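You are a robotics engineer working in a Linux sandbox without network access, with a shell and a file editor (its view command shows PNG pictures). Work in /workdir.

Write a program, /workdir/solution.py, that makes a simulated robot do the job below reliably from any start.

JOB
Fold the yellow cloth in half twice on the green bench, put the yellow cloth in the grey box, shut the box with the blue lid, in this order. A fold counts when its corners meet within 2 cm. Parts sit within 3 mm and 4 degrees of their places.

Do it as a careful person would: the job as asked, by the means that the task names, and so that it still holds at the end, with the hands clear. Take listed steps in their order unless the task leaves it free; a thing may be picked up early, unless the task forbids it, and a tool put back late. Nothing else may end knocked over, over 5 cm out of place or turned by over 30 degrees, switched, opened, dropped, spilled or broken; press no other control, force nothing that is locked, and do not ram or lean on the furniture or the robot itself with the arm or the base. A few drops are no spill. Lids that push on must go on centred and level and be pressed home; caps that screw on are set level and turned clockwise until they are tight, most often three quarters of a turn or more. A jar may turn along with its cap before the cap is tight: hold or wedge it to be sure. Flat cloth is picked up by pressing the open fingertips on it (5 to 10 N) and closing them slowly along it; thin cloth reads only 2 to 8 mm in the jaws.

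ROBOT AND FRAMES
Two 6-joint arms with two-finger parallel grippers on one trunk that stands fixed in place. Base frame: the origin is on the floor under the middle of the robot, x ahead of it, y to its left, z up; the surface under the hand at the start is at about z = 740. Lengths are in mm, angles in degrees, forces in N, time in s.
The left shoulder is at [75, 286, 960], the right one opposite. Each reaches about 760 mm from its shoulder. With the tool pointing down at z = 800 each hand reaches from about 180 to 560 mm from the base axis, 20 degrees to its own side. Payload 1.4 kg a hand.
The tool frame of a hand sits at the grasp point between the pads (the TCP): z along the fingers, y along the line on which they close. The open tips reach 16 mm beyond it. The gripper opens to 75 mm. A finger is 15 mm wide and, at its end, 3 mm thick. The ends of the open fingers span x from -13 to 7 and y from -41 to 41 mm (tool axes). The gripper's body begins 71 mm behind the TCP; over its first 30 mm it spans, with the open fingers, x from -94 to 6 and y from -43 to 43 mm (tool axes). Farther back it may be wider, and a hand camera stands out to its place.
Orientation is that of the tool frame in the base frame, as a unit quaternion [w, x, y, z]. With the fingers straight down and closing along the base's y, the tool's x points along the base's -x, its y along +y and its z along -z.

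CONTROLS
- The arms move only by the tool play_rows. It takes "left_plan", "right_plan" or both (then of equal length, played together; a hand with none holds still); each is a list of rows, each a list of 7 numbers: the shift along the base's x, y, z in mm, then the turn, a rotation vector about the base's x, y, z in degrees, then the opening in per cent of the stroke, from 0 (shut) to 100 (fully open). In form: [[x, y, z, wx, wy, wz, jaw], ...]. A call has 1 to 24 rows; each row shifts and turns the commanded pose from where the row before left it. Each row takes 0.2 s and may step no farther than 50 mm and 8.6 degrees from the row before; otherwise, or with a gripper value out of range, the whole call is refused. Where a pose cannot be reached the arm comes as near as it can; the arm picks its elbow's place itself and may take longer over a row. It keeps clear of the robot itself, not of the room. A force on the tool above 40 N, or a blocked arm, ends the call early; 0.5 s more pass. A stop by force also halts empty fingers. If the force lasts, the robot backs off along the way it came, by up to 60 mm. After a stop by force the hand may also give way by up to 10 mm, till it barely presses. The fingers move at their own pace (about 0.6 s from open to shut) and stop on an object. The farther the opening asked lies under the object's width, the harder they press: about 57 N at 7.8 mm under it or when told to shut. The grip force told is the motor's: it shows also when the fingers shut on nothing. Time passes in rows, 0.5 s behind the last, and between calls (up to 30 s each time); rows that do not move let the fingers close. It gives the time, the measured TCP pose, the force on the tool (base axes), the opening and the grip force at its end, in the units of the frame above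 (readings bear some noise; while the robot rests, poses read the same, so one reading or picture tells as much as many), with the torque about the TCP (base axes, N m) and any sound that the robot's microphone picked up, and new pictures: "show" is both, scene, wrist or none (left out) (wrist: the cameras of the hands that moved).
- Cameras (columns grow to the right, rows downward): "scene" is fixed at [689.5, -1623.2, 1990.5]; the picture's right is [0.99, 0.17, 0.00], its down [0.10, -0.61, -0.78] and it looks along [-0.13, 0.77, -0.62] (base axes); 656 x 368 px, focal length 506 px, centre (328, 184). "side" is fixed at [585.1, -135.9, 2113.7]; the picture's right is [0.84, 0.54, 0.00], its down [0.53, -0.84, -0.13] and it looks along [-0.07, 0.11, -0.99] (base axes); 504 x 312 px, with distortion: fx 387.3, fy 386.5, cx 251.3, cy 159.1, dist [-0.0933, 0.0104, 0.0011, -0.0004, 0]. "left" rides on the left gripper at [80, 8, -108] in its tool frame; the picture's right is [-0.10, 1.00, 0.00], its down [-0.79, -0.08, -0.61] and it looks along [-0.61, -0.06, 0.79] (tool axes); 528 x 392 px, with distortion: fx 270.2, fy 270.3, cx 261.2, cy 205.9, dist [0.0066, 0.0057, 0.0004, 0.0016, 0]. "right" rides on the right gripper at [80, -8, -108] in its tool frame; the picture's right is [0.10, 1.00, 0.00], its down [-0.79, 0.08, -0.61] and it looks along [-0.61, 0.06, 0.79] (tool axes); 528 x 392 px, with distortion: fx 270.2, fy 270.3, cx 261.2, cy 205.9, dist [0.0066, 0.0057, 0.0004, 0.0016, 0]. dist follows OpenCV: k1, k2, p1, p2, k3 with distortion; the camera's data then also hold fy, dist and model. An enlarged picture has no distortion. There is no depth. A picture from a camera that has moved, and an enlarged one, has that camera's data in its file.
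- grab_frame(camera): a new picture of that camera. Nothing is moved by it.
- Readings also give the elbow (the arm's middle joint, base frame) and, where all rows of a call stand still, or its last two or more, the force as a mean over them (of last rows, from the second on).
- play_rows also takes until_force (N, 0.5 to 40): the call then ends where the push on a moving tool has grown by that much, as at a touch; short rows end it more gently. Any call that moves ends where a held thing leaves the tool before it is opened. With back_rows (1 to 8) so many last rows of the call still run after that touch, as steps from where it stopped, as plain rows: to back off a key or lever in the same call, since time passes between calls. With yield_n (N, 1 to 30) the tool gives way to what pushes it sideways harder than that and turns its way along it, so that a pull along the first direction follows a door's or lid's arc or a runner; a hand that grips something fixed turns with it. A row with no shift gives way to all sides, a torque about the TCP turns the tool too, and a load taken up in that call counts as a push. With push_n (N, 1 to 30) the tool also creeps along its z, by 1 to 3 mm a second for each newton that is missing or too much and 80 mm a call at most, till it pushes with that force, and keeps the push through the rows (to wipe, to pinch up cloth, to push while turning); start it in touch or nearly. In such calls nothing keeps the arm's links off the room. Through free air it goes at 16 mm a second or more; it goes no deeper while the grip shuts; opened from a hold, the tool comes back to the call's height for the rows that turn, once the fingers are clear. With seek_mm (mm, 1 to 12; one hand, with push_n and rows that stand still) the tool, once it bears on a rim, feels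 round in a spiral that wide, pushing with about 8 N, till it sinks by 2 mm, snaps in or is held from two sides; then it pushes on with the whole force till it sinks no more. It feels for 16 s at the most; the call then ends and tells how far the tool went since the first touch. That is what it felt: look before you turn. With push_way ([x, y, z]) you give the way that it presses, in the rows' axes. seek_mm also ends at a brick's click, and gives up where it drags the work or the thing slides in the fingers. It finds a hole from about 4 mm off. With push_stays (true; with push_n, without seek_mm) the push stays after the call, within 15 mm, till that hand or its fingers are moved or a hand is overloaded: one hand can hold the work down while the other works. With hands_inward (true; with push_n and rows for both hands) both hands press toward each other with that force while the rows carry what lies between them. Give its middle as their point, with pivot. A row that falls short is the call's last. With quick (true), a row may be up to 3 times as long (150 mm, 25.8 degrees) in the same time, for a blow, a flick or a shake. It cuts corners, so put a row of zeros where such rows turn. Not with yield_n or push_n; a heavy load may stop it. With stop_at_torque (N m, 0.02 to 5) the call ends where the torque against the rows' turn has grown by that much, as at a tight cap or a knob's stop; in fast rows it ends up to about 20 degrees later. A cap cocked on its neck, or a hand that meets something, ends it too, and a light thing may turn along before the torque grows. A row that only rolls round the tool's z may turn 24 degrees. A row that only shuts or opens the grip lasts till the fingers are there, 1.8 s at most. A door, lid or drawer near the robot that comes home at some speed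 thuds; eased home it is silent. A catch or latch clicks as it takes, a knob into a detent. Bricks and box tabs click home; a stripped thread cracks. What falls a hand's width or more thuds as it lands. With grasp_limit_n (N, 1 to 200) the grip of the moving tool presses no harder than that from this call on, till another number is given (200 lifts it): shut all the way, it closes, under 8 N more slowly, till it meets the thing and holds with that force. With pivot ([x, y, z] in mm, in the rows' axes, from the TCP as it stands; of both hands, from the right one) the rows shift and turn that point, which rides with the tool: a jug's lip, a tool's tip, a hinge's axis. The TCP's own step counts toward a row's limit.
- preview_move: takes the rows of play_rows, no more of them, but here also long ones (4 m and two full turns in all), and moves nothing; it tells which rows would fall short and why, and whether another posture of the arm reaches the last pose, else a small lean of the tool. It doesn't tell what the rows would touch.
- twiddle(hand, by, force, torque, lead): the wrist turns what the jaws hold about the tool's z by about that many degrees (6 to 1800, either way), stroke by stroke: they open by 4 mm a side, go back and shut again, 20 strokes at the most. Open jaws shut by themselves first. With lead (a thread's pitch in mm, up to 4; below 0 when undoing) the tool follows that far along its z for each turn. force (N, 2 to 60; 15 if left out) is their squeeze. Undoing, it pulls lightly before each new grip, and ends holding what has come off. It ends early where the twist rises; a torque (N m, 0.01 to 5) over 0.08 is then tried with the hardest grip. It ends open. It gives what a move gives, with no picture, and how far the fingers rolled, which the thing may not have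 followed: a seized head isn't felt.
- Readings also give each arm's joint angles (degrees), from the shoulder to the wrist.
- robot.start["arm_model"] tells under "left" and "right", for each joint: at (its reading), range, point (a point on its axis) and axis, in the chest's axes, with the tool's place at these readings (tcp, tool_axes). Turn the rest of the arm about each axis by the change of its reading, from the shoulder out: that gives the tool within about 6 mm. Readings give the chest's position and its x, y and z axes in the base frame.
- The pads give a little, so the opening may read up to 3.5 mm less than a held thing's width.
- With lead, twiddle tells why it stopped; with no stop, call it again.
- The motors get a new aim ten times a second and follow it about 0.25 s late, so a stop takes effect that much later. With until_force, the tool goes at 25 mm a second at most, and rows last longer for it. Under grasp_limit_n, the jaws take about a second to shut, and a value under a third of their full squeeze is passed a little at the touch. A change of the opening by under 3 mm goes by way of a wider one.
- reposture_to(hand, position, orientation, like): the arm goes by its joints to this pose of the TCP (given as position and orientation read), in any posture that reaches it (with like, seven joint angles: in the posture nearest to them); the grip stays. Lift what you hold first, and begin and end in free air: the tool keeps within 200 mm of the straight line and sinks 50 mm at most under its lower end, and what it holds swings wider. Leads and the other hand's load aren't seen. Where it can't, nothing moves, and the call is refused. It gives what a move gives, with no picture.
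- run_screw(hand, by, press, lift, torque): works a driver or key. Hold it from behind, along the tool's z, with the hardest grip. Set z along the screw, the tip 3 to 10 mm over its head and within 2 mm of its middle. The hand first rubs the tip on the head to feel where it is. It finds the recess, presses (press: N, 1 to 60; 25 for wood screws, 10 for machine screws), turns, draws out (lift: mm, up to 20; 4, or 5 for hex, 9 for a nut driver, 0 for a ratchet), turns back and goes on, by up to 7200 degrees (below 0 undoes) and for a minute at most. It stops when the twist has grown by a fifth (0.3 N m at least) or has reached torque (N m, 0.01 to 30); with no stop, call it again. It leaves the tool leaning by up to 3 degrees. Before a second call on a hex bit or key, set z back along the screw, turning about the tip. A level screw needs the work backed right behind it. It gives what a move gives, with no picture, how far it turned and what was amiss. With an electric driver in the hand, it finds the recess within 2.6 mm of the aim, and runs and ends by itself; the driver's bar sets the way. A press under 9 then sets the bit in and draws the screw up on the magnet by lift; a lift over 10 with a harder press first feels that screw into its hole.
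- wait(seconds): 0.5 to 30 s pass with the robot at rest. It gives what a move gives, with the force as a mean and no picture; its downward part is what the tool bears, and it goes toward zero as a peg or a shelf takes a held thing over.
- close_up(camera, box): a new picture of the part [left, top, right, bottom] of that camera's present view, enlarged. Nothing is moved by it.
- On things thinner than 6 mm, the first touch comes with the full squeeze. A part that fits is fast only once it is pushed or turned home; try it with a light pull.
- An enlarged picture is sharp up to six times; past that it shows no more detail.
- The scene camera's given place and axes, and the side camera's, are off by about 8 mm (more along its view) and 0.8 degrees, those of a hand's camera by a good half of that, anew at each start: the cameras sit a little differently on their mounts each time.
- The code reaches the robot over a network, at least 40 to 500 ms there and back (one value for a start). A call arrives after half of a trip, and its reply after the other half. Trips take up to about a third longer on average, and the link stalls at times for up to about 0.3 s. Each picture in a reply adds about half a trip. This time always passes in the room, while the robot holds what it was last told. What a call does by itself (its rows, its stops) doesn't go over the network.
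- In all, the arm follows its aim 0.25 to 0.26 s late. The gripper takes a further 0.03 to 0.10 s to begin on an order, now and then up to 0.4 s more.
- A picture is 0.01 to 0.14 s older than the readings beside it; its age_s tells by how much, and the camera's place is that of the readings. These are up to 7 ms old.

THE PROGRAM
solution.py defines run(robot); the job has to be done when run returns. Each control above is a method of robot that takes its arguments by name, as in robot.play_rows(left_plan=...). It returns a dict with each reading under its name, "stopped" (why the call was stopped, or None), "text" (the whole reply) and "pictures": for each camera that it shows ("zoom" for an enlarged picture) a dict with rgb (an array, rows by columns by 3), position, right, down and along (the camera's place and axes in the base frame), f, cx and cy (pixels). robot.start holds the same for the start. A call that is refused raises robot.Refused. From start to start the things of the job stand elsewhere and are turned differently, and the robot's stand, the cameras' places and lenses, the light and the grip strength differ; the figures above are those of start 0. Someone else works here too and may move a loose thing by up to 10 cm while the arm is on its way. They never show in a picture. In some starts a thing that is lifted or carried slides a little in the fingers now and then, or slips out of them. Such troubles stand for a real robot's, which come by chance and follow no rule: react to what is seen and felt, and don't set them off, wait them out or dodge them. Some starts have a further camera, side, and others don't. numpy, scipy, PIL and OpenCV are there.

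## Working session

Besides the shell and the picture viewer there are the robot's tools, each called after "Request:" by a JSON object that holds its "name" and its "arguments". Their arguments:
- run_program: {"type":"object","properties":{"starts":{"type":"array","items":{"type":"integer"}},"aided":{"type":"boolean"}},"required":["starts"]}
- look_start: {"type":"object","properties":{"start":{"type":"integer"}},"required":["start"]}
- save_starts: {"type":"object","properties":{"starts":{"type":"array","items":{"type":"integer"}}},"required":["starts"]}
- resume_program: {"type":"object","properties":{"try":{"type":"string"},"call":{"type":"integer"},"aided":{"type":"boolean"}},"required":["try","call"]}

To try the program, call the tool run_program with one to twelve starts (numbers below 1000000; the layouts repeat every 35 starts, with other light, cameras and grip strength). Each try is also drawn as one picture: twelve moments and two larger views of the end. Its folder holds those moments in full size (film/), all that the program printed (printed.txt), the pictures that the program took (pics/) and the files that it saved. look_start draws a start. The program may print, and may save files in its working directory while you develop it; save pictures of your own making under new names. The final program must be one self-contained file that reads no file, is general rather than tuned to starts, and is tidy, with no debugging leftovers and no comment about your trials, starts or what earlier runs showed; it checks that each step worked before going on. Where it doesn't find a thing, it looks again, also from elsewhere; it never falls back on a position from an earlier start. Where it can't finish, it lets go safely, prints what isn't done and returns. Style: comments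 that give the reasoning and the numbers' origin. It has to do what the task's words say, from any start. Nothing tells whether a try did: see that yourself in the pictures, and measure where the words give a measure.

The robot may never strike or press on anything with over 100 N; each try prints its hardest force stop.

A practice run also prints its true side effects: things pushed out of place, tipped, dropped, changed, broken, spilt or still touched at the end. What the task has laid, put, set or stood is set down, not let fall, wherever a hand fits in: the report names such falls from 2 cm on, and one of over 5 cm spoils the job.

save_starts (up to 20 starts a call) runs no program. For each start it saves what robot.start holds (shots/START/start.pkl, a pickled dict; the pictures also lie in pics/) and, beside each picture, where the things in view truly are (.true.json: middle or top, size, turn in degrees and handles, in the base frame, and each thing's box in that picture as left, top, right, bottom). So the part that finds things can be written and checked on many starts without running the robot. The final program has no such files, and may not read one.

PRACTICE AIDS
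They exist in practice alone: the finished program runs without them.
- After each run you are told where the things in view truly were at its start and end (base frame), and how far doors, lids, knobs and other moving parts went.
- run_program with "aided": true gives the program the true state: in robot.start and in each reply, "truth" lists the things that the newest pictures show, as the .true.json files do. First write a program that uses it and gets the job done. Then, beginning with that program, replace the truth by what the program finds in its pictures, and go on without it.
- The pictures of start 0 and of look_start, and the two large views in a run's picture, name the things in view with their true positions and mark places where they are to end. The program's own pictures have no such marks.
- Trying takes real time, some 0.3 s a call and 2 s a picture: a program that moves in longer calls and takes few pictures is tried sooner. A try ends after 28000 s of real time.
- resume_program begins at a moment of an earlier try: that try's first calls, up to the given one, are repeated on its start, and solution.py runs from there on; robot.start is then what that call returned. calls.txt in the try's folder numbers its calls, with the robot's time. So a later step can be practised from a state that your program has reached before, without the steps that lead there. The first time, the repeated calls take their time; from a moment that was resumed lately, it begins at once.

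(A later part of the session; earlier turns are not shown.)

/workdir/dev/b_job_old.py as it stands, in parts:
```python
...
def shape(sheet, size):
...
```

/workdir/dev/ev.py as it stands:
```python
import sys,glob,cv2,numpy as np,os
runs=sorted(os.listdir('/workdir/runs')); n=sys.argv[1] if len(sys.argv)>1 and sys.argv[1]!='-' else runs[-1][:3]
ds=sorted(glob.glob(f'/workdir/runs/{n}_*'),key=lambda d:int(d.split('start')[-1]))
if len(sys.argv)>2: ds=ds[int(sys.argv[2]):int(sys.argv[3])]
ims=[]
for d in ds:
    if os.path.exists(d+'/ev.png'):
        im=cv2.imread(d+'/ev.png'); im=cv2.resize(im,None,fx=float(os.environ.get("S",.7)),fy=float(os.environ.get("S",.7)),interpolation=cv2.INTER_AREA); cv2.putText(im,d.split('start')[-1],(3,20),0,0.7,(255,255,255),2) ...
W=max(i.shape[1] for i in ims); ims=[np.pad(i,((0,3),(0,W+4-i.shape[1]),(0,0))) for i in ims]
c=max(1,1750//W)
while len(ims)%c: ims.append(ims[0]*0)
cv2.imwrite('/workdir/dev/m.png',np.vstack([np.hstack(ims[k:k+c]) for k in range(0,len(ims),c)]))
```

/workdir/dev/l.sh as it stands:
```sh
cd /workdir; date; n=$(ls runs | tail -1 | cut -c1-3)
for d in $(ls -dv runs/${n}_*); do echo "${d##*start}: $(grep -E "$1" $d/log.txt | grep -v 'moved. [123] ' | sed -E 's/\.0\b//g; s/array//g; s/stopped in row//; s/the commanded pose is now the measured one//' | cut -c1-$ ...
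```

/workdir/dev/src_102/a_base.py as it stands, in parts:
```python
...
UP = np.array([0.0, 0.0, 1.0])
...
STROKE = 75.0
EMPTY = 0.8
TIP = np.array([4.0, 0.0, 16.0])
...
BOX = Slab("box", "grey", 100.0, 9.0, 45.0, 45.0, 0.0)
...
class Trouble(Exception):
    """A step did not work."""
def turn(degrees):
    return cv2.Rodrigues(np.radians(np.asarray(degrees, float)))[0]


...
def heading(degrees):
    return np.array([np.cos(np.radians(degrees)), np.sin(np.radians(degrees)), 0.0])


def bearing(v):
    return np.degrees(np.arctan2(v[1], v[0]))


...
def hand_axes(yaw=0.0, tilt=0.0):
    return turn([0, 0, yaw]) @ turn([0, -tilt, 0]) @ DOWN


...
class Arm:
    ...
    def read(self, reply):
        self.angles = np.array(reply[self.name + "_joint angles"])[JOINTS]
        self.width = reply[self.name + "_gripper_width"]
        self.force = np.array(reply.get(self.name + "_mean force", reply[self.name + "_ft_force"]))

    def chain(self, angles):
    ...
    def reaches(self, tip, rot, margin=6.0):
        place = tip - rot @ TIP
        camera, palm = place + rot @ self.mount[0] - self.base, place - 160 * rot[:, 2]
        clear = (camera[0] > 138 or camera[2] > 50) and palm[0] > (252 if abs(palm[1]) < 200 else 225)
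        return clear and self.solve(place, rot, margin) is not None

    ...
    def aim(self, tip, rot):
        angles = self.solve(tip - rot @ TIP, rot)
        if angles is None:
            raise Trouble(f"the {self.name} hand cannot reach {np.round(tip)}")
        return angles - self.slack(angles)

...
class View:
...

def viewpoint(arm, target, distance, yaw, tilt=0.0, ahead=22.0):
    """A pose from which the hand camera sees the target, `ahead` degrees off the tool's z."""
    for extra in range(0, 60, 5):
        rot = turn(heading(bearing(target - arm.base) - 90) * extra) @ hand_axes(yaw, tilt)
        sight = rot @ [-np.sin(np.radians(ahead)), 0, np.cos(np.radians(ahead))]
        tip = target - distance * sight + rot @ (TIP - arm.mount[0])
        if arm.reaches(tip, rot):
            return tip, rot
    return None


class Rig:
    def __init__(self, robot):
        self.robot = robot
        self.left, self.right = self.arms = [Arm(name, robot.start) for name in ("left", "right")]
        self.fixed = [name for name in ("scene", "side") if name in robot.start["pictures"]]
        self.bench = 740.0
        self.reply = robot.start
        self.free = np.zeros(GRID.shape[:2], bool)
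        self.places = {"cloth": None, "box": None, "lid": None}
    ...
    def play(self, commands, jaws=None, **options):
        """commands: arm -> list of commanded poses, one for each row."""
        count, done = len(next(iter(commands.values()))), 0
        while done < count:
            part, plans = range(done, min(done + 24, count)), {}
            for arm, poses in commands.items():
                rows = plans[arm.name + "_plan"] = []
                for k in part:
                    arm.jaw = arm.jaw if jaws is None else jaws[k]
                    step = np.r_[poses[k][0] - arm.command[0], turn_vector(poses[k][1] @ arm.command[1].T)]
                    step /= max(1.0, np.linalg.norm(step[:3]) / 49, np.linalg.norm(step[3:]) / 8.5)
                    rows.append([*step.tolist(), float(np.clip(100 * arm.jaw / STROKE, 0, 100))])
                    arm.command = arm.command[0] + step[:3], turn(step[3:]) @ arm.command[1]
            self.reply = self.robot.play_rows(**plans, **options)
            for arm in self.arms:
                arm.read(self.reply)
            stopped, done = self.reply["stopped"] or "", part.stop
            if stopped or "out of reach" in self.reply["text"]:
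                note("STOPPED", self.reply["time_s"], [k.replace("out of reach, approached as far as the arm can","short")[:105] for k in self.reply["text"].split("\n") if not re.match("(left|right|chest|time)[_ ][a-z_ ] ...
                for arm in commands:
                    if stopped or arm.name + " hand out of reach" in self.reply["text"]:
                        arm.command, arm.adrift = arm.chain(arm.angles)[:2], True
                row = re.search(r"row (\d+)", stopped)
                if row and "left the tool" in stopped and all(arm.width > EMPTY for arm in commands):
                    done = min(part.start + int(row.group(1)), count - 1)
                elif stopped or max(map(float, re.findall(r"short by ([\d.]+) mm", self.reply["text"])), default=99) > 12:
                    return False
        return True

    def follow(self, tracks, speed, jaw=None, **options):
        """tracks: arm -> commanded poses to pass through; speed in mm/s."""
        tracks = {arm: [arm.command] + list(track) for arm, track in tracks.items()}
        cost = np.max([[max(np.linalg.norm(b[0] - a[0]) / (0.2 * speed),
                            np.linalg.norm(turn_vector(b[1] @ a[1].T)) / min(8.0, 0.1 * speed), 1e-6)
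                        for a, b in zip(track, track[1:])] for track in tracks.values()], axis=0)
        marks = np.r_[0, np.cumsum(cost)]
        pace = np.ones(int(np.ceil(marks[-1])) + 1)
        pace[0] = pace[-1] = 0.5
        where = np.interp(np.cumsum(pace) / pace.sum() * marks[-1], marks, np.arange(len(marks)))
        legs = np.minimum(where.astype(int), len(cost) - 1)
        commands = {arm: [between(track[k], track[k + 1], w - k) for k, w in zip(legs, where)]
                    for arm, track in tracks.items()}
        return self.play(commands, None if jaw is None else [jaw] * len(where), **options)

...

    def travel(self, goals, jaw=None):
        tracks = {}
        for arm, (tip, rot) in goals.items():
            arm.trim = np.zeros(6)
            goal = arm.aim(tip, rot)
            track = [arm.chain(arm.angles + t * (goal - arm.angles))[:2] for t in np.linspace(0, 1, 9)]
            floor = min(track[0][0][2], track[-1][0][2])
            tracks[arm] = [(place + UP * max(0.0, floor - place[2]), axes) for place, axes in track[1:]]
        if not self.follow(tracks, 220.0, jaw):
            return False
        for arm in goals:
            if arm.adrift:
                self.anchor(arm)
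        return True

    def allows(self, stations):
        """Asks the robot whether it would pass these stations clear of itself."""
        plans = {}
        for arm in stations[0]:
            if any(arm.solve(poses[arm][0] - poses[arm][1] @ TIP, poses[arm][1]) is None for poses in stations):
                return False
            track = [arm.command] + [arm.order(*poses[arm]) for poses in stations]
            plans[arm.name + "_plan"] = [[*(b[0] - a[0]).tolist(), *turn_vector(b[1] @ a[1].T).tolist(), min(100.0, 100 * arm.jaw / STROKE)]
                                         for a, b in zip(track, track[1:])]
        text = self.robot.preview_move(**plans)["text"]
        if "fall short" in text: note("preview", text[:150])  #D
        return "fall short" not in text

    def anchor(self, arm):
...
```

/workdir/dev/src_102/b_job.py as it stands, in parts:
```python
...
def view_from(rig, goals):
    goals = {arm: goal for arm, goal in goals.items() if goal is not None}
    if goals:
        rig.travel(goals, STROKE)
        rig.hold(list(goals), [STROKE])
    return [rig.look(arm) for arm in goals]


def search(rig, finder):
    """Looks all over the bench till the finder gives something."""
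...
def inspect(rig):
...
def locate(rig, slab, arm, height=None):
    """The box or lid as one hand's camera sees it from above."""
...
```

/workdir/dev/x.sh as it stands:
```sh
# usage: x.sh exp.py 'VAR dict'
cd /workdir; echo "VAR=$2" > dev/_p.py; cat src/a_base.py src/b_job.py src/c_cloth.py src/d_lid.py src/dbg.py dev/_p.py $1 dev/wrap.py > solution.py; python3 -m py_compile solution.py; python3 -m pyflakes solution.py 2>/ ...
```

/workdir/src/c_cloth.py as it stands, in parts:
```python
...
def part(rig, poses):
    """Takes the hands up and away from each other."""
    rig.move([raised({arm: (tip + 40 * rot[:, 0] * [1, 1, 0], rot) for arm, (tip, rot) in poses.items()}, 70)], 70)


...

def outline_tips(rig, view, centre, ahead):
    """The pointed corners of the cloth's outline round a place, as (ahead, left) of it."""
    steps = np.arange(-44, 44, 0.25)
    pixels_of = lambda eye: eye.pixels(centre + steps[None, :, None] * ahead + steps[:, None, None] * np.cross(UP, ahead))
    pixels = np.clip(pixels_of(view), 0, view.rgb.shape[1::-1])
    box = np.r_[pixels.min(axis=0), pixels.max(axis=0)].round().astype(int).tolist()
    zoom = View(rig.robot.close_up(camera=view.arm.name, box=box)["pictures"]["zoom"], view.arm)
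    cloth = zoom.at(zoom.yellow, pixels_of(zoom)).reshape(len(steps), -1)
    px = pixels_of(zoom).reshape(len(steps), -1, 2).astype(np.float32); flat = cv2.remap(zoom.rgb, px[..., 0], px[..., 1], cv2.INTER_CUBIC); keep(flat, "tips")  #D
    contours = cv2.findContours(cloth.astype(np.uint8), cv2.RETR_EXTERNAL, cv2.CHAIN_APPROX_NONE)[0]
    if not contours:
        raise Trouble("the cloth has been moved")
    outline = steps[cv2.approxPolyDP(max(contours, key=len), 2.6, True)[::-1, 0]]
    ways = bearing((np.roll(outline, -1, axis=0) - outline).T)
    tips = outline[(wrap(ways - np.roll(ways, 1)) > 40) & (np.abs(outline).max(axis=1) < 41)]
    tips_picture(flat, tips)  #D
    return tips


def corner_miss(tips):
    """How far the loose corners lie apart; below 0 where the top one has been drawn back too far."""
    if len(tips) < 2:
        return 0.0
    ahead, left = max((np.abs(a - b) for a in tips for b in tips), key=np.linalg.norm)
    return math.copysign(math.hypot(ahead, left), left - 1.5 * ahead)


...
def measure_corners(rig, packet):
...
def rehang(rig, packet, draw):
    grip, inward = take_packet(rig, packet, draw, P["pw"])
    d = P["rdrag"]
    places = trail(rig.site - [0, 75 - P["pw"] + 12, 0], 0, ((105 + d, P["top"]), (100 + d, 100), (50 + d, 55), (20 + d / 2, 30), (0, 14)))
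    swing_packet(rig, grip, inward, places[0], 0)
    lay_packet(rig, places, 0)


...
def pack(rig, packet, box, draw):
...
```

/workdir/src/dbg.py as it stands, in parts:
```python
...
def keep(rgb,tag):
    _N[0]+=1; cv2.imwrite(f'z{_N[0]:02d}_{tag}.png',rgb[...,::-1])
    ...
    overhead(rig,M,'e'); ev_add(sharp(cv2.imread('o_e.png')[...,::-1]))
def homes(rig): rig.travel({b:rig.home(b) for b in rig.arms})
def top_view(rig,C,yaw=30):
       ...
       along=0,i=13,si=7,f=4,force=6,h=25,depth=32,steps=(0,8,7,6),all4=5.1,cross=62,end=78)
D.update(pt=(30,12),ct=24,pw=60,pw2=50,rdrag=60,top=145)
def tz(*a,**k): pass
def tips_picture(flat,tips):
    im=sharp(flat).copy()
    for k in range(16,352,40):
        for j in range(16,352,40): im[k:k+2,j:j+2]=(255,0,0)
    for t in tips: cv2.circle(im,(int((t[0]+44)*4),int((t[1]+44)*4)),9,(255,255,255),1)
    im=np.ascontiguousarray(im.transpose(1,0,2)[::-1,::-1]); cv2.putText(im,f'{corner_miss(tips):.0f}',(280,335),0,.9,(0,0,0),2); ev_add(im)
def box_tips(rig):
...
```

```bash
cd /workdir; cat > dev/tips.py <<'EOF'
import cv2,glob,numpy as np,sys,math
wrap=lambda d:(d+180)%360-180
steps=np.arange(-44,44,.25)
def tips_of(flat):
    steps=(np.arange(len(flat))-len(flat)/2)*.25
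    red,green,blue=cv2.split(cv2.GaussianBlur(flat.astype(np.float32),(0,0),1.0))
    shade=red-blue
    cloth=shade>0.3*np.percentile(shade,90)
    c=max(cv2.findContours(cloth.astype(np.uint8),cv2.RETR_EXTERNAL,cv2.CHAIN_APPROX_NONE)[0],key=len)
    o=steps[c[::-1,0]]
    from scipy import ndimage
    o=ndimage.gaussian_filter1d(o,1.5,axis=0,mode='wrap')
    n=7
    a=(o-np.roll(o,n,0)).T; w=np.degrees(np.arctan2(a[1],a[0])); bend=wrap(np.roll(w,-n)-w)
    ok=(bend>25)&(bend==ndimage.maximum_filter1d(bend,15,mode='wrap'))&(np.abs(o).max(1)<steps[-1]-3)
    return o[ok],bend[ok],steps
ims=[]
for d in sorted(glob.glob(f'runs/{sys.argv[1]}_*'),key=lambda d:int(d.split('start')[-1])):
    for f in sorted(glob.glob(d+'/z*tips.png')):
        flat=cv2.imread(f)[...,::-1]; t,b,steps=tips_of(flat)
        im=np.clip(flat*3.-2.*cv2.GaussianBlur(flat,(0,0),3),0,255).astype(np.uint8); im=np.ascontiguousarray(im.transpose(1,0,2)[::-1,::-1]); N=len(im)
        for p,q in zip(t,b):
            c=(int(N/2-4*p[1]),int(N/2-4*p[0])); cv2.circle(im,c,9,(255,255,255),1); cv2.putText(im,f'{q:.0f}',(c[0]-20,c[1]-14),0,.6,(255,255,255),2)
        ims.append(cv2.resize(im[50:340,40:330],(220,220),interpolation=cv2.INTER_AREA))
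while len(ims)%8: ims.append(ims[0]*0)
cv2.imwrite('dev/m.png',np.vstack([np.hstack(ims[k:k+8]) for k in range(0,len(ims),8)])[...,::-1])
EOF
python3 dev/tips.py 103
```

```text
(no output)
```

View /workdir/dev/m.png

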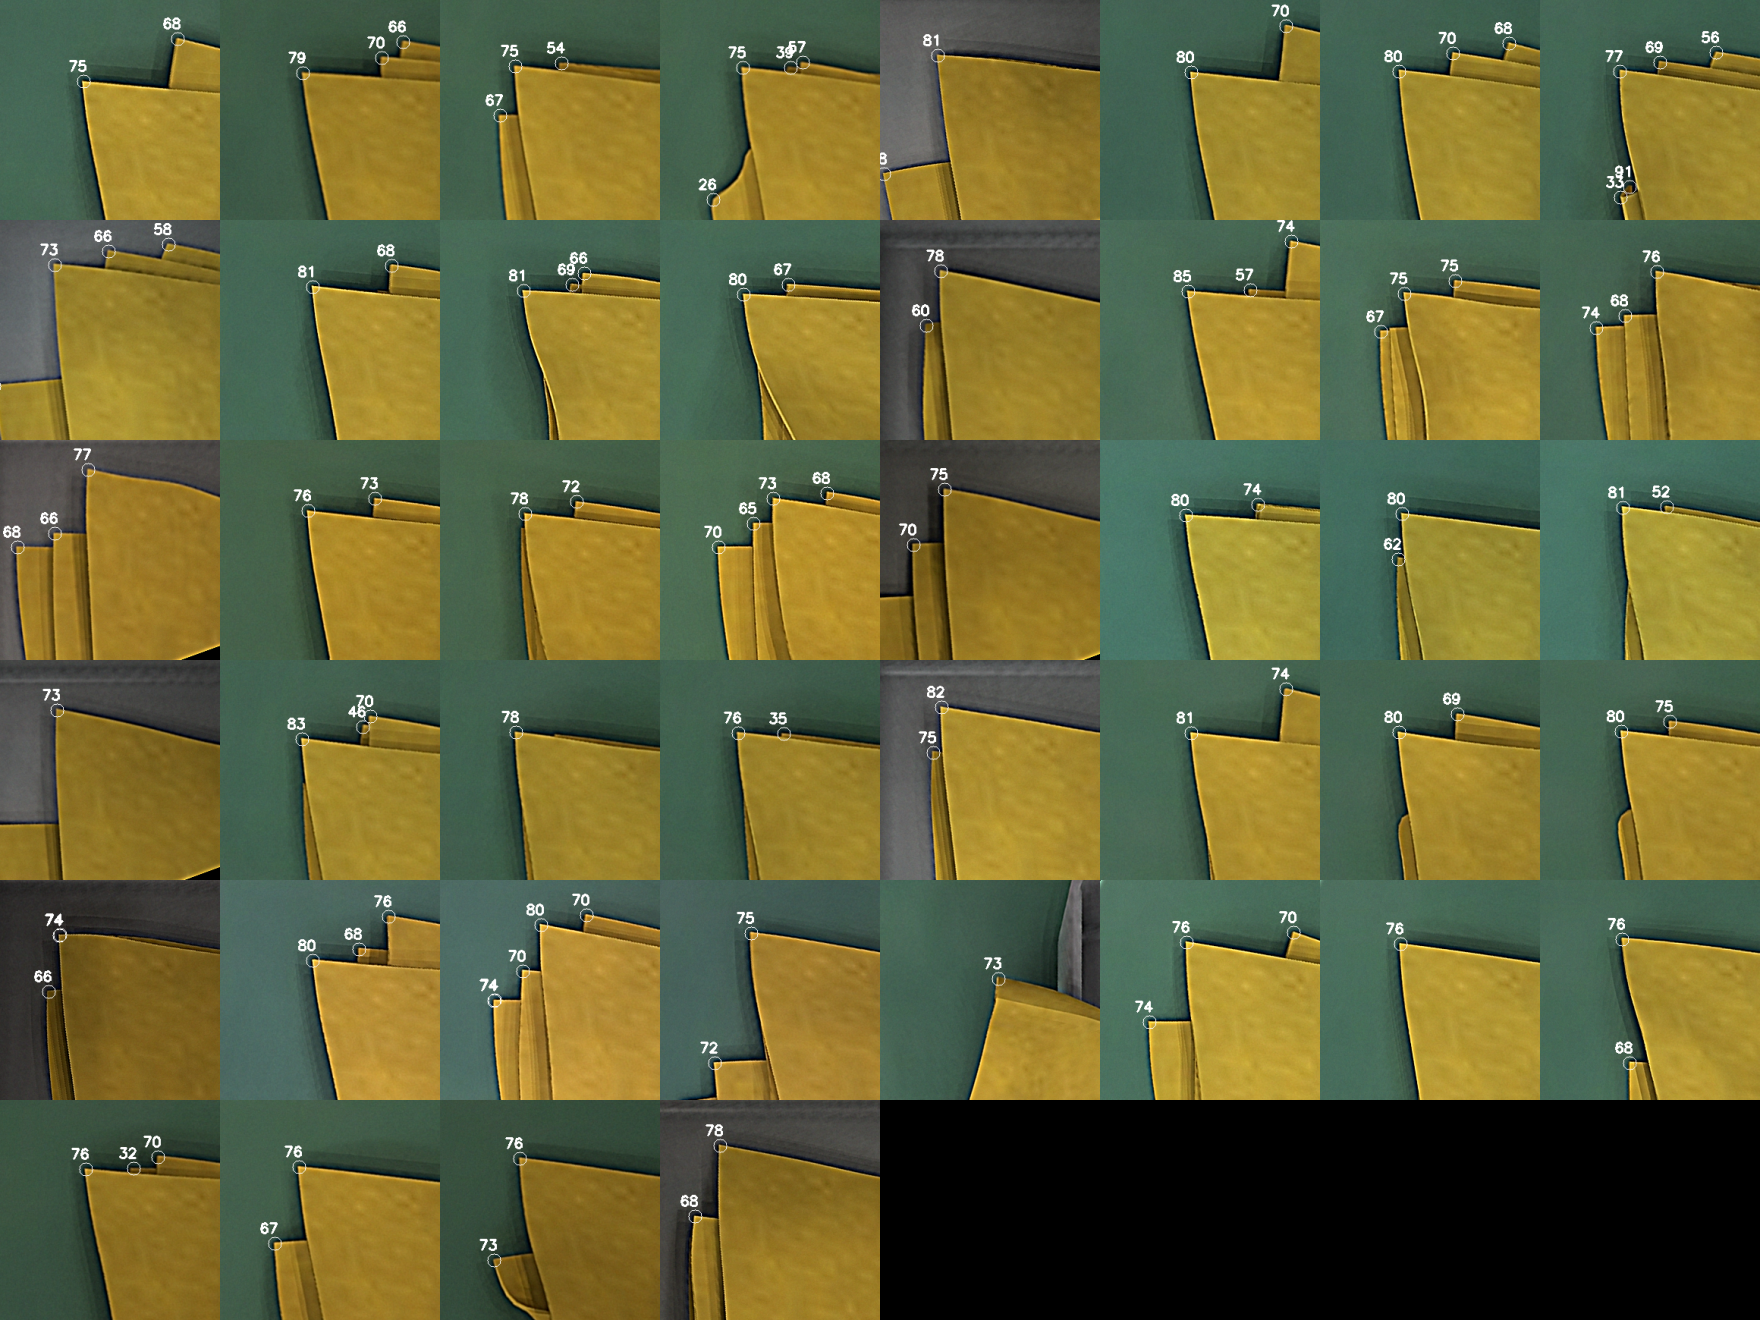

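```bash
cd /workdir; python3 - <<'EOF'
s=open('src/c_cloth.py').read()
old=s[s.index("def outline_tips"):s.index("def corner_miss")]
new='''def outline_tips(rig, view, centre, ahead):
    """The pointed corners of the cloth's outline round a place, as (ahead, left) of it."""
    steps = np.arange(-50, 50, 0.25)
    grid = centre + steps[None, :, None] * ahead + steps[:, None, None] * np.cross(UP, ahead)
    pixels = np.clip(view.pixels(grid), 0, view.rgb.shape[1::-1])
    box = np.r_[pixels.min(axis=0), pixels.max(axis=0)].round().astype(int).tolist()
    zoom = View(rig.robot.close_up(camera=view.arm.name, box=box)["pictures"]["zoom"], view.arm)
    flat = cv2.remap(zoom.rgb, zoom.pixels(grid).reshape(*grid.shape[:2], 2).astype(np.float32), None,
                     cv2.INTER_LINEAR, borderMode=cv2.BORDER_REPLICATE)
    red, _, blue = cv2.split(cv2.GaussianBlur(flat.astype(np.float32), (0, 0), 1.0))
    cloth = red - blue > max(15, 0.3 * np.percentile(red - blue, 90))
    if not 0.15 < cloth.mean() < 0.6:
        raise Trouble("the cloth has been moved")
    contour = max(cv2.findContours(cloth.astype(np.uint8), cv2.RETR_EXTERNAL, cv2.CHAIN_APPROX_NONE)[0], key=len)
    outline = ndimage.gaussian_filter1d(steps[contour[::-1, 0]], 1.5, axis=0, mode="wrap")
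    ways = bearing((outline - np.roll(outline, 7, axis=0)).T)
    bend = wrap(np.roll(ways, -7) - ways)
    tips = outline[(bend > 28) & (bend == ndimage.maximum_filter1d(bend, 15, mode="wrap")) & (np.abs(outline).max(axis=1) < 46)]
    keep(flat, "tips"); tips_picture(flat, tips)  #D
    return tips


'''
s=s.replace(old,new)
open('src/c_cloth.py','w').write(s)

a=open('src/a_base.py').read()
old=a[a.index("def viewpoint"):a.index("class Rig:")]
new='''def viewpoint(arm, target, distance, yaw, tilt=0.0, ahead=22.0):
    """A pose from which the hand camera sees the target, `ahead` degrees off the tool's z."""
    outward = heading(bearing(target - arm.base))
    for spare in (20, 0):
        for extra in range(0, 60, 5):
            rot = turn(np.cross(outward, UP) * extra) @ hand_axes(yaw, tilt)
            sight = rot @ [-np.sin(np.radians(ahead)), 0, np.cos(np.radians(ahead))]
            tip = target - distance * sight + rot @ (TIP - arm.mount[0])
            if arm.reaches(tip, rot) and arm.reaches(tip + spare * outward, rot):
                return tip, rot
    return None


'''
a=a.replace(old,new)
old=a[a.index("                for arm in commands:\n                    if stopped or"):a.index("    def follow(")]
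new='''                far = any(float(mm) > 12 for mm in re.findall(r"short by ([\\d.]+) mm", self.reply["text"]))
                far = far or any(np.linalg.norm(arm.chain(arm.angles)[0] - arm.command[0]) > 40 for arm in commands) and not stopped
                for arm in commands:
                    if stopped or far or arm.name + " hand out of reach" in self.reply["text"]:
                        arm.command, arm.adrift = arm.chain(arm.angles)[:2], True
                row = re.search(r"row (\\d+)", stopped)
                if row and "left the tool" in stopped and all(arm.width > EMPTY for arm in commands):
                    done = min(part.start + int(row.group(1)), count - 1)
                elif stopped or far:
                    return False
        return True

'''
a=a.replace(old,new)
old=a[a.index("    def travel("):a.index("    def allows(")]
new='''    def swing(self, goals, jaw=None, speed=220.0):
        tracks = {}
        for arm, (tip, rot) in goals.items():
            arm.trim = np.zeros(6)
            goal = arm.aim(tip, rot)
            track = [arm.chain(arm.angles + t * (goal - arm.angles))[:2] for t in np.linspace(0, 1, 9)]
            floor = min(track[0][0][2], track[-1][0][2])
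            tracks[arm] = [(place + UP * max(0.0, floor - place[2]), axes) for place, axes in track[1:]]
        if not self.follow(tracks, speed, jaw):
            return False
        for arm in goals:
            if arm.adrift:
                self.anchor(arm)
        return True

    def travel(self, goals, jaw=None):
        for speed in (220.0, 150.0, 100.0):
            if self.swing(goals, jaw, speed):
                return
            if self.reply["stopped"]:
                break
        raise Trouble("a hand did not get to its place")

'''
a=a.replace(old,new)
open('src/a_base.py','w').write(a)
b=open('src/b_job.py').read()
b=b.replace("        rig.travel(goals, STROKE)\n","        rig.swing(goals, STROKE)\n")
open('src/b_job.py','w').write(b)
d=open('src/dbg.py').read()
d=d.replace("range(16,352,40)","range(0,400,40)").replace("t[0]+44","t[0]+50").replace("t[1]+44","t[1]+50").replace("(280,335)","(320,385)")
d=d.replace("def homes(rig): rig.travel(","def homes(rig): rig.swing(").replace("rdrag=60,top=145","rdrag=50,top=168")
open('src/dbg.py','w').write(d)
EOF
cat > dev/e.py <<'EOF'
def let_go(rig): raise Done
def stage(rig,n,s):
    if n==2:
        m=measure_corners(rig,s)
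        for k in range(2):
            rehang(rig,s,(P['d1'] if k==0 else 0) if m>=0 else -12); s=inspect(rig); m=measure_corners(rig,s)
            if abs(m)<18: break
        box=locate(rig,BOX,rig.right)[0]; pack(rig,s,box,P['d2']); box_tips(rig)
        raise Done
EOF
bash dev/x.sh dev/e.py "{**{k:dict(pw=45,pw2=45,d1=0,d2=-12) for k in (1,2,3)},**{k:dict(pw=45,pw2=45,d1=3,d2=-8) for k in (4,8,9)},**{k:dict(pw=62,pw2=55,d1=0,d2=-16) for k in (10,12,13)},**{k:dict(pw=62,pw2=45,d1=-4,d2=-8) for k in (14,22,23)}}"
```

```text
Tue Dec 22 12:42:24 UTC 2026
```

Request:
{"name": "run_program", "arguments": {"starts": [1,2,3,4,8,9,10,12,13,14,22,23], "aided": true}}

```text
start 1: the program ran to its end; ended at 239 s after 157 calls; force stops 0; side effects: none; picture: runs/104_start1/film.png
truly, at the start (base frame, mm): yellow cloth middle [479.0, -72.0, 741.0]; green bench top [599.0, -50.0, 740.0], turned -90.0 degrees; box top [450.0, -370.0, 744.0], turned -90.0 degrees; blue lid middle [436.0, 246.0, 758.0], turned 1.0 degrees; grey box middle [450.0, -370.0, 762.0], turned -90.0 degrees
truly, at the end (base frame, mm): yellow cloth middle [446.0, -371.0, 750.0]; green bench top [599.0, -50.0, 740.0], turned -90.0 degrees; box top [450.0, -370.0, 744.0], turned -90.0 degrees; blue lid middle [436.0, 246.0, 758.0], turned 1.0 degrees; grey box middle [450.0, -370.0, 762.0], turned -90.0 degrees

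start 2: the program ran to its end; ended at 236 s after 159 calls; force stops 0; side effects: none; picture: runs/104_start2/film.png
truly, at the start (base frame, mm): yellow cloth middle [447.0, -26.0, 741.0]; green bench top [549.0, -50.0, 740.0], turned -90.0 degrees; box top [400.0, -370.0, 744.0], turned -90.0 degrees; blue lid middle [412.0, 326.0, 758.0], turned -103.0 degrees; grey box middle [400.0, -370.0, 762.0], turned -90.0 degrees
truly, at the end (base frame, mm): yellow cloth middle [392.0, -376.0, 751.0]; green bench top [549.0, -50.0, 740.0], turned -90.0 degrees; box top [400.0, -370.0, 744.0], turned -90.0 degrees; blue lid middle [412.0, 326.0, 758.0], turned -103.0 degrees; grey box middle [400.0, -370.0, 762.0], turned -90.0 degrees

start 3: the program ran to its end; ended at 218 s after 133 calls; force stops 0; side effects: none; picture: runs/104_start3/film.png
truly, at the start (base frame, mm): yellow cloth middle [392.0, 21.0, 741.0]; green bench top [549.0, 0.0, 740.0], turned -90.0 degrees; box top [400.0, -320.0, 744.0], turned -90.0 degrees; blue lid middle [432.0, 356.0, 758.0], turned 54.0 degrees; grey box middle [400.0, -320.0, 762.0], turned -90.0 degrees
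truly, at the end (base frame, mm): yellow cloth middle [401.0, -324.0, 751.0]; green bench top [549.0, 0.0, 740.0], turned -90.0 degrees; box top [400.0, -320.0, 744.0], turned -90.0 degrees; blue lid middle [432.0, 356.0, 758.0], turned 54.0 degrees; grey box middle [400.0, -320.0, 762.0], turned -90.0 degrees

start 4: the program ran to its end; ended at 194 s after 131 calls; force stops 0; side effects: none; picture: runs/104_start4/film.png
truly, at the start (base frame, mm): yellow cloth middle [375.0, 2.0, 741.0]; green bench top [549.0, 0.0, 740.0], turned -90.0 degrees; box top [400.0, -320.0, 744.0], turned -90.0 degrees; blue lid middle [519.0, 420.0, 758.0], turned 106.0 degrees; grey box middle [400.0, -320.0, 762.0], turned -90.0 degrees
truly, at the end (base frame, mm): yellow cloth middle [395.0, -327.0, 750.0]; green bench top [549.0, 0.0, 740.0], turned -90.0 degrees; box top [400.0, -320.0, 744.0], turned -90.0 degrees; blue lid middle [519.0, 420.0, 758.0], turned 106.0 degrees; grey box middle [400.0, -320.0, 762.0], turned -90.0 degrees

start 8: the program ran to its end; ended at 254 s after 159 calls; force stops 0; side effects: none; picture: runs/104_start8/film.png
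truly, at the start (base frame, mm): yellow cloth middle [514.0, -42.0, 741.0]; green bench top [649.0, -50.0, 740.0], turned -90.0 degrees; box top [500.0, -370.0, 744.0], turned -90.0 degrees; blue lid middle [570.0, 317.0, 758.0], turned 94.0 degrees; grey box middle [500.0, -370.0, 762.0], turned -90.0 degrees
truly, at the end (base frame, mm): yellow cloth middle [494.0, -370.0, 751.0]; green bench top [649.0, -50.0, 740.0], turned -90.0 degrees; box top [500.0, -370.0, 744.0], turned -90.0 degrees; blue lid middle [570.0, 317.0, 758.0], turned 94.0 degrees; grey box middle [500.0, -370.0, 762.0], turned -90.0 degrees

start 9: the program ran to its end; ended at 235 s after 154 calls; force stops 0; side effects: none; picture: runs/104_start9/film.png
truly, at the start (base frame, mm): yellow cloth middle [396.0, -46.0, 741.0]; green bench top [549.0, 0.0, 740.0], turned -90.0 degrees; box top [400.0, -320.0, 744.0], turned -90.0 degrees; blue lid middle [459.0, 301.0, 758.0], turned -161.0 degrees; grey box middle [400.0, -320.0, 762.0], turned -90.0 degrees
truly, at the end (base frame, mm): yellow cloth middle [395.0, -323.0, 752.0]; green bench top [549.0, 0.0, 740.0], turned -90.0 degrees; box top [400.0, -320.0, 744.0], turned -90.0 degrees; blue lid middle [459.0, 301.0, 758.0], turned -161.0 degrees; grey box middle [400.0, -320.0, 762.0], turned -90.0 degrees

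start 10: the program ran to its end; ended at 286 s after 158 calls; force stops 0; side effects: none; picture: runs/104_start10/film.png
truly, at the start (base frame, mm): yellow cloth middle [380.0, -56.0, 741.0]; green bench top [549.0, -50.0, 740.0], turned -90.0 degrees; box top [400.0, -370.0, 744.0], turned -90.0 degrees; blue lid middle [454.0, 301.0, 758.0], turned 178.0 degrees; grey box middle [400.0, -370.0, 762.0], turned -90.0 degrees
truly, at the end (base frame, mm): yellow cloth middle [392.0, -382.0, 752.0]; green bench top [549.0, -50.0, 740.0], turned -90.0 degrees; box top [400.0, -370.0, 744.0], turned -90.0 degrees; blue lid middle [454.0, 301.0, 758.0], turned 178.0 degrees; grey box middle [400.0, -370.0, 762.0], turned -90.0 degrees

start 12: the program ran to its end; ended at 208 s after 134 calls; force stops 0; side effects: none; picture: runs/104_start12/film.png
truly, at the start (base frame, mm): yellow cloth middle [458.0, -19.0, 741.0]; green bench top [599.0, 0.0, 740.0], turned -90.0 degrees; box top [450.0, -320.0, 744.0], turned -90.0 degrees; blue lid middle [472.0, 371.0, 758.0], turned 111.0 degrees; grey box middle [450.0, -320.0, 762.0], turned -90.0 degrees
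truly, at the end (base frame, mm): yellow cloth middle [453.0, -314.0, 750.0]; green bench top [599.0, 0.0, 740.0], turned -90.0 degrees; box top [450.0, -320.0, 744.0], turned -90.0 degrees; blue lid middle [472.0, 371.0, 758.0], turned 111.0 degrees; grey box middle [450.0, -320.0, 762.0], turned -90.0 degrees

start 13: the program ran to its end; ended at 207 s after 133 calls; force stops 0; side effects: none; picture: runs/104_start13/film.png
truly, at the start (base frame, mm): yellow cloth middle [426.0, -17.0, 741.0]; green bench top [599.0, 0.0, 740.0], turned -90.0 degrees; box top [450.0, -320.0, 744.0], turned -90.0 degrees; blue lid middle [504.0, 355.0, 758.0], turned 124.0 degrees; grey box middle [450.0, -320.0, 762.0], turned -90.0 degrees
truly, at the end (base frame, mm): yellow cloth middle [443.0, -336.0, 752.0]; green bench top [599.0, 0.0, 740.0], turned -90.0 degrees; box top [450.0, -320.0, 744.0], turned -90.0 degrees; blue lid middle [504.0, 355.0, 758.0], turned 124.0 degrees; grey box middle [450.0, -320.0, 762.0], turned -90.0 degrees

start 14: the program ran to its end; ended at 217 s after 138 calls; force stops 0; side effects: none; picture: runs/104_start14/film.png
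truly, at the start (base frame, mm): yellow cloth middle [416.0, -40.0, 741.0]; green bench top [549.0, -50.0, 740.0], turned -90.0 degrees; box top [400.0, -370.0, 744.0], turned -90.0 degrees; blue lid middle [440.0, 389.0, 758.0], turned -97.0 degrees; grey box middle [400.0, -370.0, 762.0], turned -90.0 degrees
truly, at the end (base frame, mm): yellow cloth middle [424.0, -25.0, 748.0]; green bench top [549.0, -50.0, 740.0], turned -90.0 degrees; box top [400.0, -370.0, 744.0], turned -90.0 degrees; blue lid middle [440.0, 389.0, 758.0], turned -97.0 degrees; grey box middle [400.0, -370.0, 762.0], turned -90.0 degrees
fold: the cloth has been moved

start 22: the program ran to its end; ended at 266 s after 154 calls; force stops 0; side effects: none; picture: runs/104_start22/film.png
truly, at the start (base frame, mm): yellow cloth middle [412.0, -37.0, 741.0]; green bench top [549.0, -50.0, 740.0], turned -90.0 degrees; box top [400.0, -370.0, 744.0], turned -90.0 degrees; blue lid middle [371.0, 266.0, 758.0], turned 139.0 degrees; grey box middle [400.0, -370.0, 762.0], turned -90.0 degrees
truly, at the end (base frame, mm): yellow cloth middle [391.0, -385.0, 752.0]; green bench top [549.0, -50.0, 740.0], turned -90.0 degrees; box top [400.0, -370.0, 744.0], turned -90.0 degrees; blue lid middle [371.0, 266.0, 758.0], turned 139.0 degrees; grey box middle [400.0, -370.0, 762.0], turned -90.0 degrees

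start 23: the program ran to its end; ended at 210 s after 112 calls; force stops 0; side effects: none; picture: runs/104_start23/film.png
truly, at the start (base frame, mm): yellow cloth middle [369.0, -37.0, 741.0]; green bench top [549.0, -50.0, 740.0], turned -90.0 degrees; box top [400.0, -370.0, 744.0], turned -90.0 degrees; blue lid middle [507.0, 324.0, 758.0], turned 144.0 degrees; grey box middle [400.0, -370.0, 762.0], turned -90.0 degrees
truly, at the end (base frame, mm): yellow cloth middle [430.0, -2.0, 748.0]; green bench top [549.0, -50.0, 740.0], turned -90.0 degrees; box top [400.0, -370.0, 744.0], turned -90.0 degrees; blue lid middle [507.0, 324.0, 758.0], turned 144.0 degrees; grey box middle [400.0, -370.0, 762.0], turned -90.0 degrees
fold: the cloth has been moved
```

```bash
cd /workdir; W=56 bash dev/l.sh 'VAR|TROUBLE|^extents|^gather|^tips|STOPPED' | cut -c1-520; S=.8 X=2400 python3 dev/ev.py - 0 12
```

```text
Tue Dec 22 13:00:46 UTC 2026
1: VAR {'pw': 45, 'pw2': 45, 'd1': 0, 'd2': -12}|extents [117, 112] 3.4 3.2|tips 31.93 [[15, -24], [9, -17], [7, 7]]|gather 45 0 2.8 -3.67|tips 18.9 [[11, -11], [8, 8]]|gather 45 0 3.5 -0.31|tips 13.7 [[9, -6], [9, 7]]|gather 45 -12 3.2 8.26|tips box -39.22 [[13, 14], [-22, 30]]|
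2: VAR {'pw': 45, 'pw2': 45, 'd1': 0, 'd2': -12}|STOPPED 76.2 [' 12 (right hand): the held thing left the|extents [123, 125] 2.9 3|tips 33.31 [[22, -27], [8, 4]]|gather 45 0 4.8 -2.72|tips -32.54 [[10, 8], [-21, 19]]|gather 45 -12 3.8 10.98|tips -42.12 [[10, 6], [-28, 24]]|gather 45 -12 4.5 6.2|tips box -58.17 [[14, 14], [-38, 40]]|
3: VAR {'pw': 45, 'pw2': 45, 'd1': 0, 'd2': -12}|extents [119, 119] 4.1 3.2|tips 31.68 [[20, -25], [9, -18], [7, 4]]|gather 45 0 3 -3.2|tips 0 [[9, 7]]|gather 45 -12 3.9 7.54|tips box -53.79 [[13, -4], [13, 14], [-24, 36]]|
4: VAR {'pw': 45, 'pw2': 45, 'd1': 3, 'd2': -8}|extents [118, 112] 3.7 3|tips 23.82 [[10, -19], [8, 5]]|gather 45 3 3.1 -4.83|tips 0 [[6, 7]]|gather 45 -8 4.6 1.21|tips box -32.04 [[15, -2], [13, 15], [-9, 20]]|
8: VAR {'pw': 45, 'pw2': 45, 'd1': 3, 'd2': -8}|extents [117, 121] 4.9 2.8|tips 35.07 [[22, -26], [5, 5]]|gather 45 3 3.1 -2.02|tips 19.98 [[14, -10], [8, 9]]|gather 45 0 4.1 3.14|tips 20.39 [[13, -12], [9, 8]]|gather 45 -8 4.4 2.76|tips box -47.14 [[13, 16], [-10, 18], [-30, 34]]|
9: VAR {'pw': 45, 'pw2': 45, 'd1': 3, 'd2': -8}|extents [126, 122] 3.1 3|tips 29.38 [[18, -22], [6, 5]]|gather 45 3 3 -5.43|tips 20.63 [[11, -14], [8, 7]]|gather 45 0 3.5 -0.98|tips -54.78 [[11, -10], [9, 5], [-39, 13]]|gather 45 -8 3.8 7.56|tips box -60.61 [[12, 13], [-43, 40]]|
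10: VAR {'pw': 62, 'pw2': 55, 'd1': 0, 'd2': -16}|extents [120, 118] 3.6 2.7|tips 26.85 [[11, -22], [8, 5]]|gather 62 0 3.8 -5.04|tips -25.49 [[9, 6], [-17, 4]]|gather 62 -12 4.6 6.09|tips -27.26 [[9, 7], [-18, 8]]|gather 55 -16 5.1 11.27|tips box -32.85 [[13, 16], [-20, 19]]|
12: VAR {'pw': 62, 'pw2': 55, 'd1': 0, 'd2': -16}|extents [116, 114] 3.8 3.3|tips 24.45 [[14, -17], [9, -13], [7, 7]]|gather 62 0 4.2 0.15|tips 0 [[8, 8]]|gather 55 -16 8.8 10.94|tips box -36.43 [[15, 13], [-4, 15], [-16, 31]]|
13: VAR {'pw': 62, 'pw2': 55, 'd1': 0, 'd2': -16}|extents [119, 113] 4.5 2.9|tips 0 [[5, 3]]|gather 62 0 4.5 3.86|tips 0 [[4, 2]]|gather 55 -16 4.6 15.52|tips box -19.83 [[14, 14], [-5, 20]]|
14: VAR {'pw': 62, 'pw2': 45, 'd1': -4, 'd2': -8}|extents [121, 115] 3.4 2.8|tips 22.29 [[11, -17], [5, 5]]|gather 62 -4 4.3 0.89|tips -21.46 [[8, 6], [-14, 7]]|gather 62 -12 3.7 6.37|tips -32.29 [[7, 8], [-22, 21]]|TROUBLE fold the cloth has been moved|
22: VAR {'pw': 62, 'pw2': 45, 'd1': -4, 'd2': -8}|extents [122, 116] 3.7 3.5|tips 24.54 [[12, -18], [8, 6]]|gather 62 -4 3.6 4.26|tips -23.27 [[11, 8], [-11, 17]]|gather 62 -12 4 7.95|tips -27.03 [[13, 8], [-12, 18]]|gather 45 -8 8.5 2.6|tips box -62.35 [[15, 16], [-7, 23], [-44, 37]]|
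23: VAR {'pw': 62, 'pw2': 45, 'd1': -4, 'd2': -8}|extents [119, 120] 3.7 2.8|tips 31.94 [[18, -24], [9, -14], [6, 6]]|gather 62 -4 4.9 1.42|tips 23.92 [[12, -16], [10, -8], [9, 8]]|TROUBLE fold the cloth has been moved|
```

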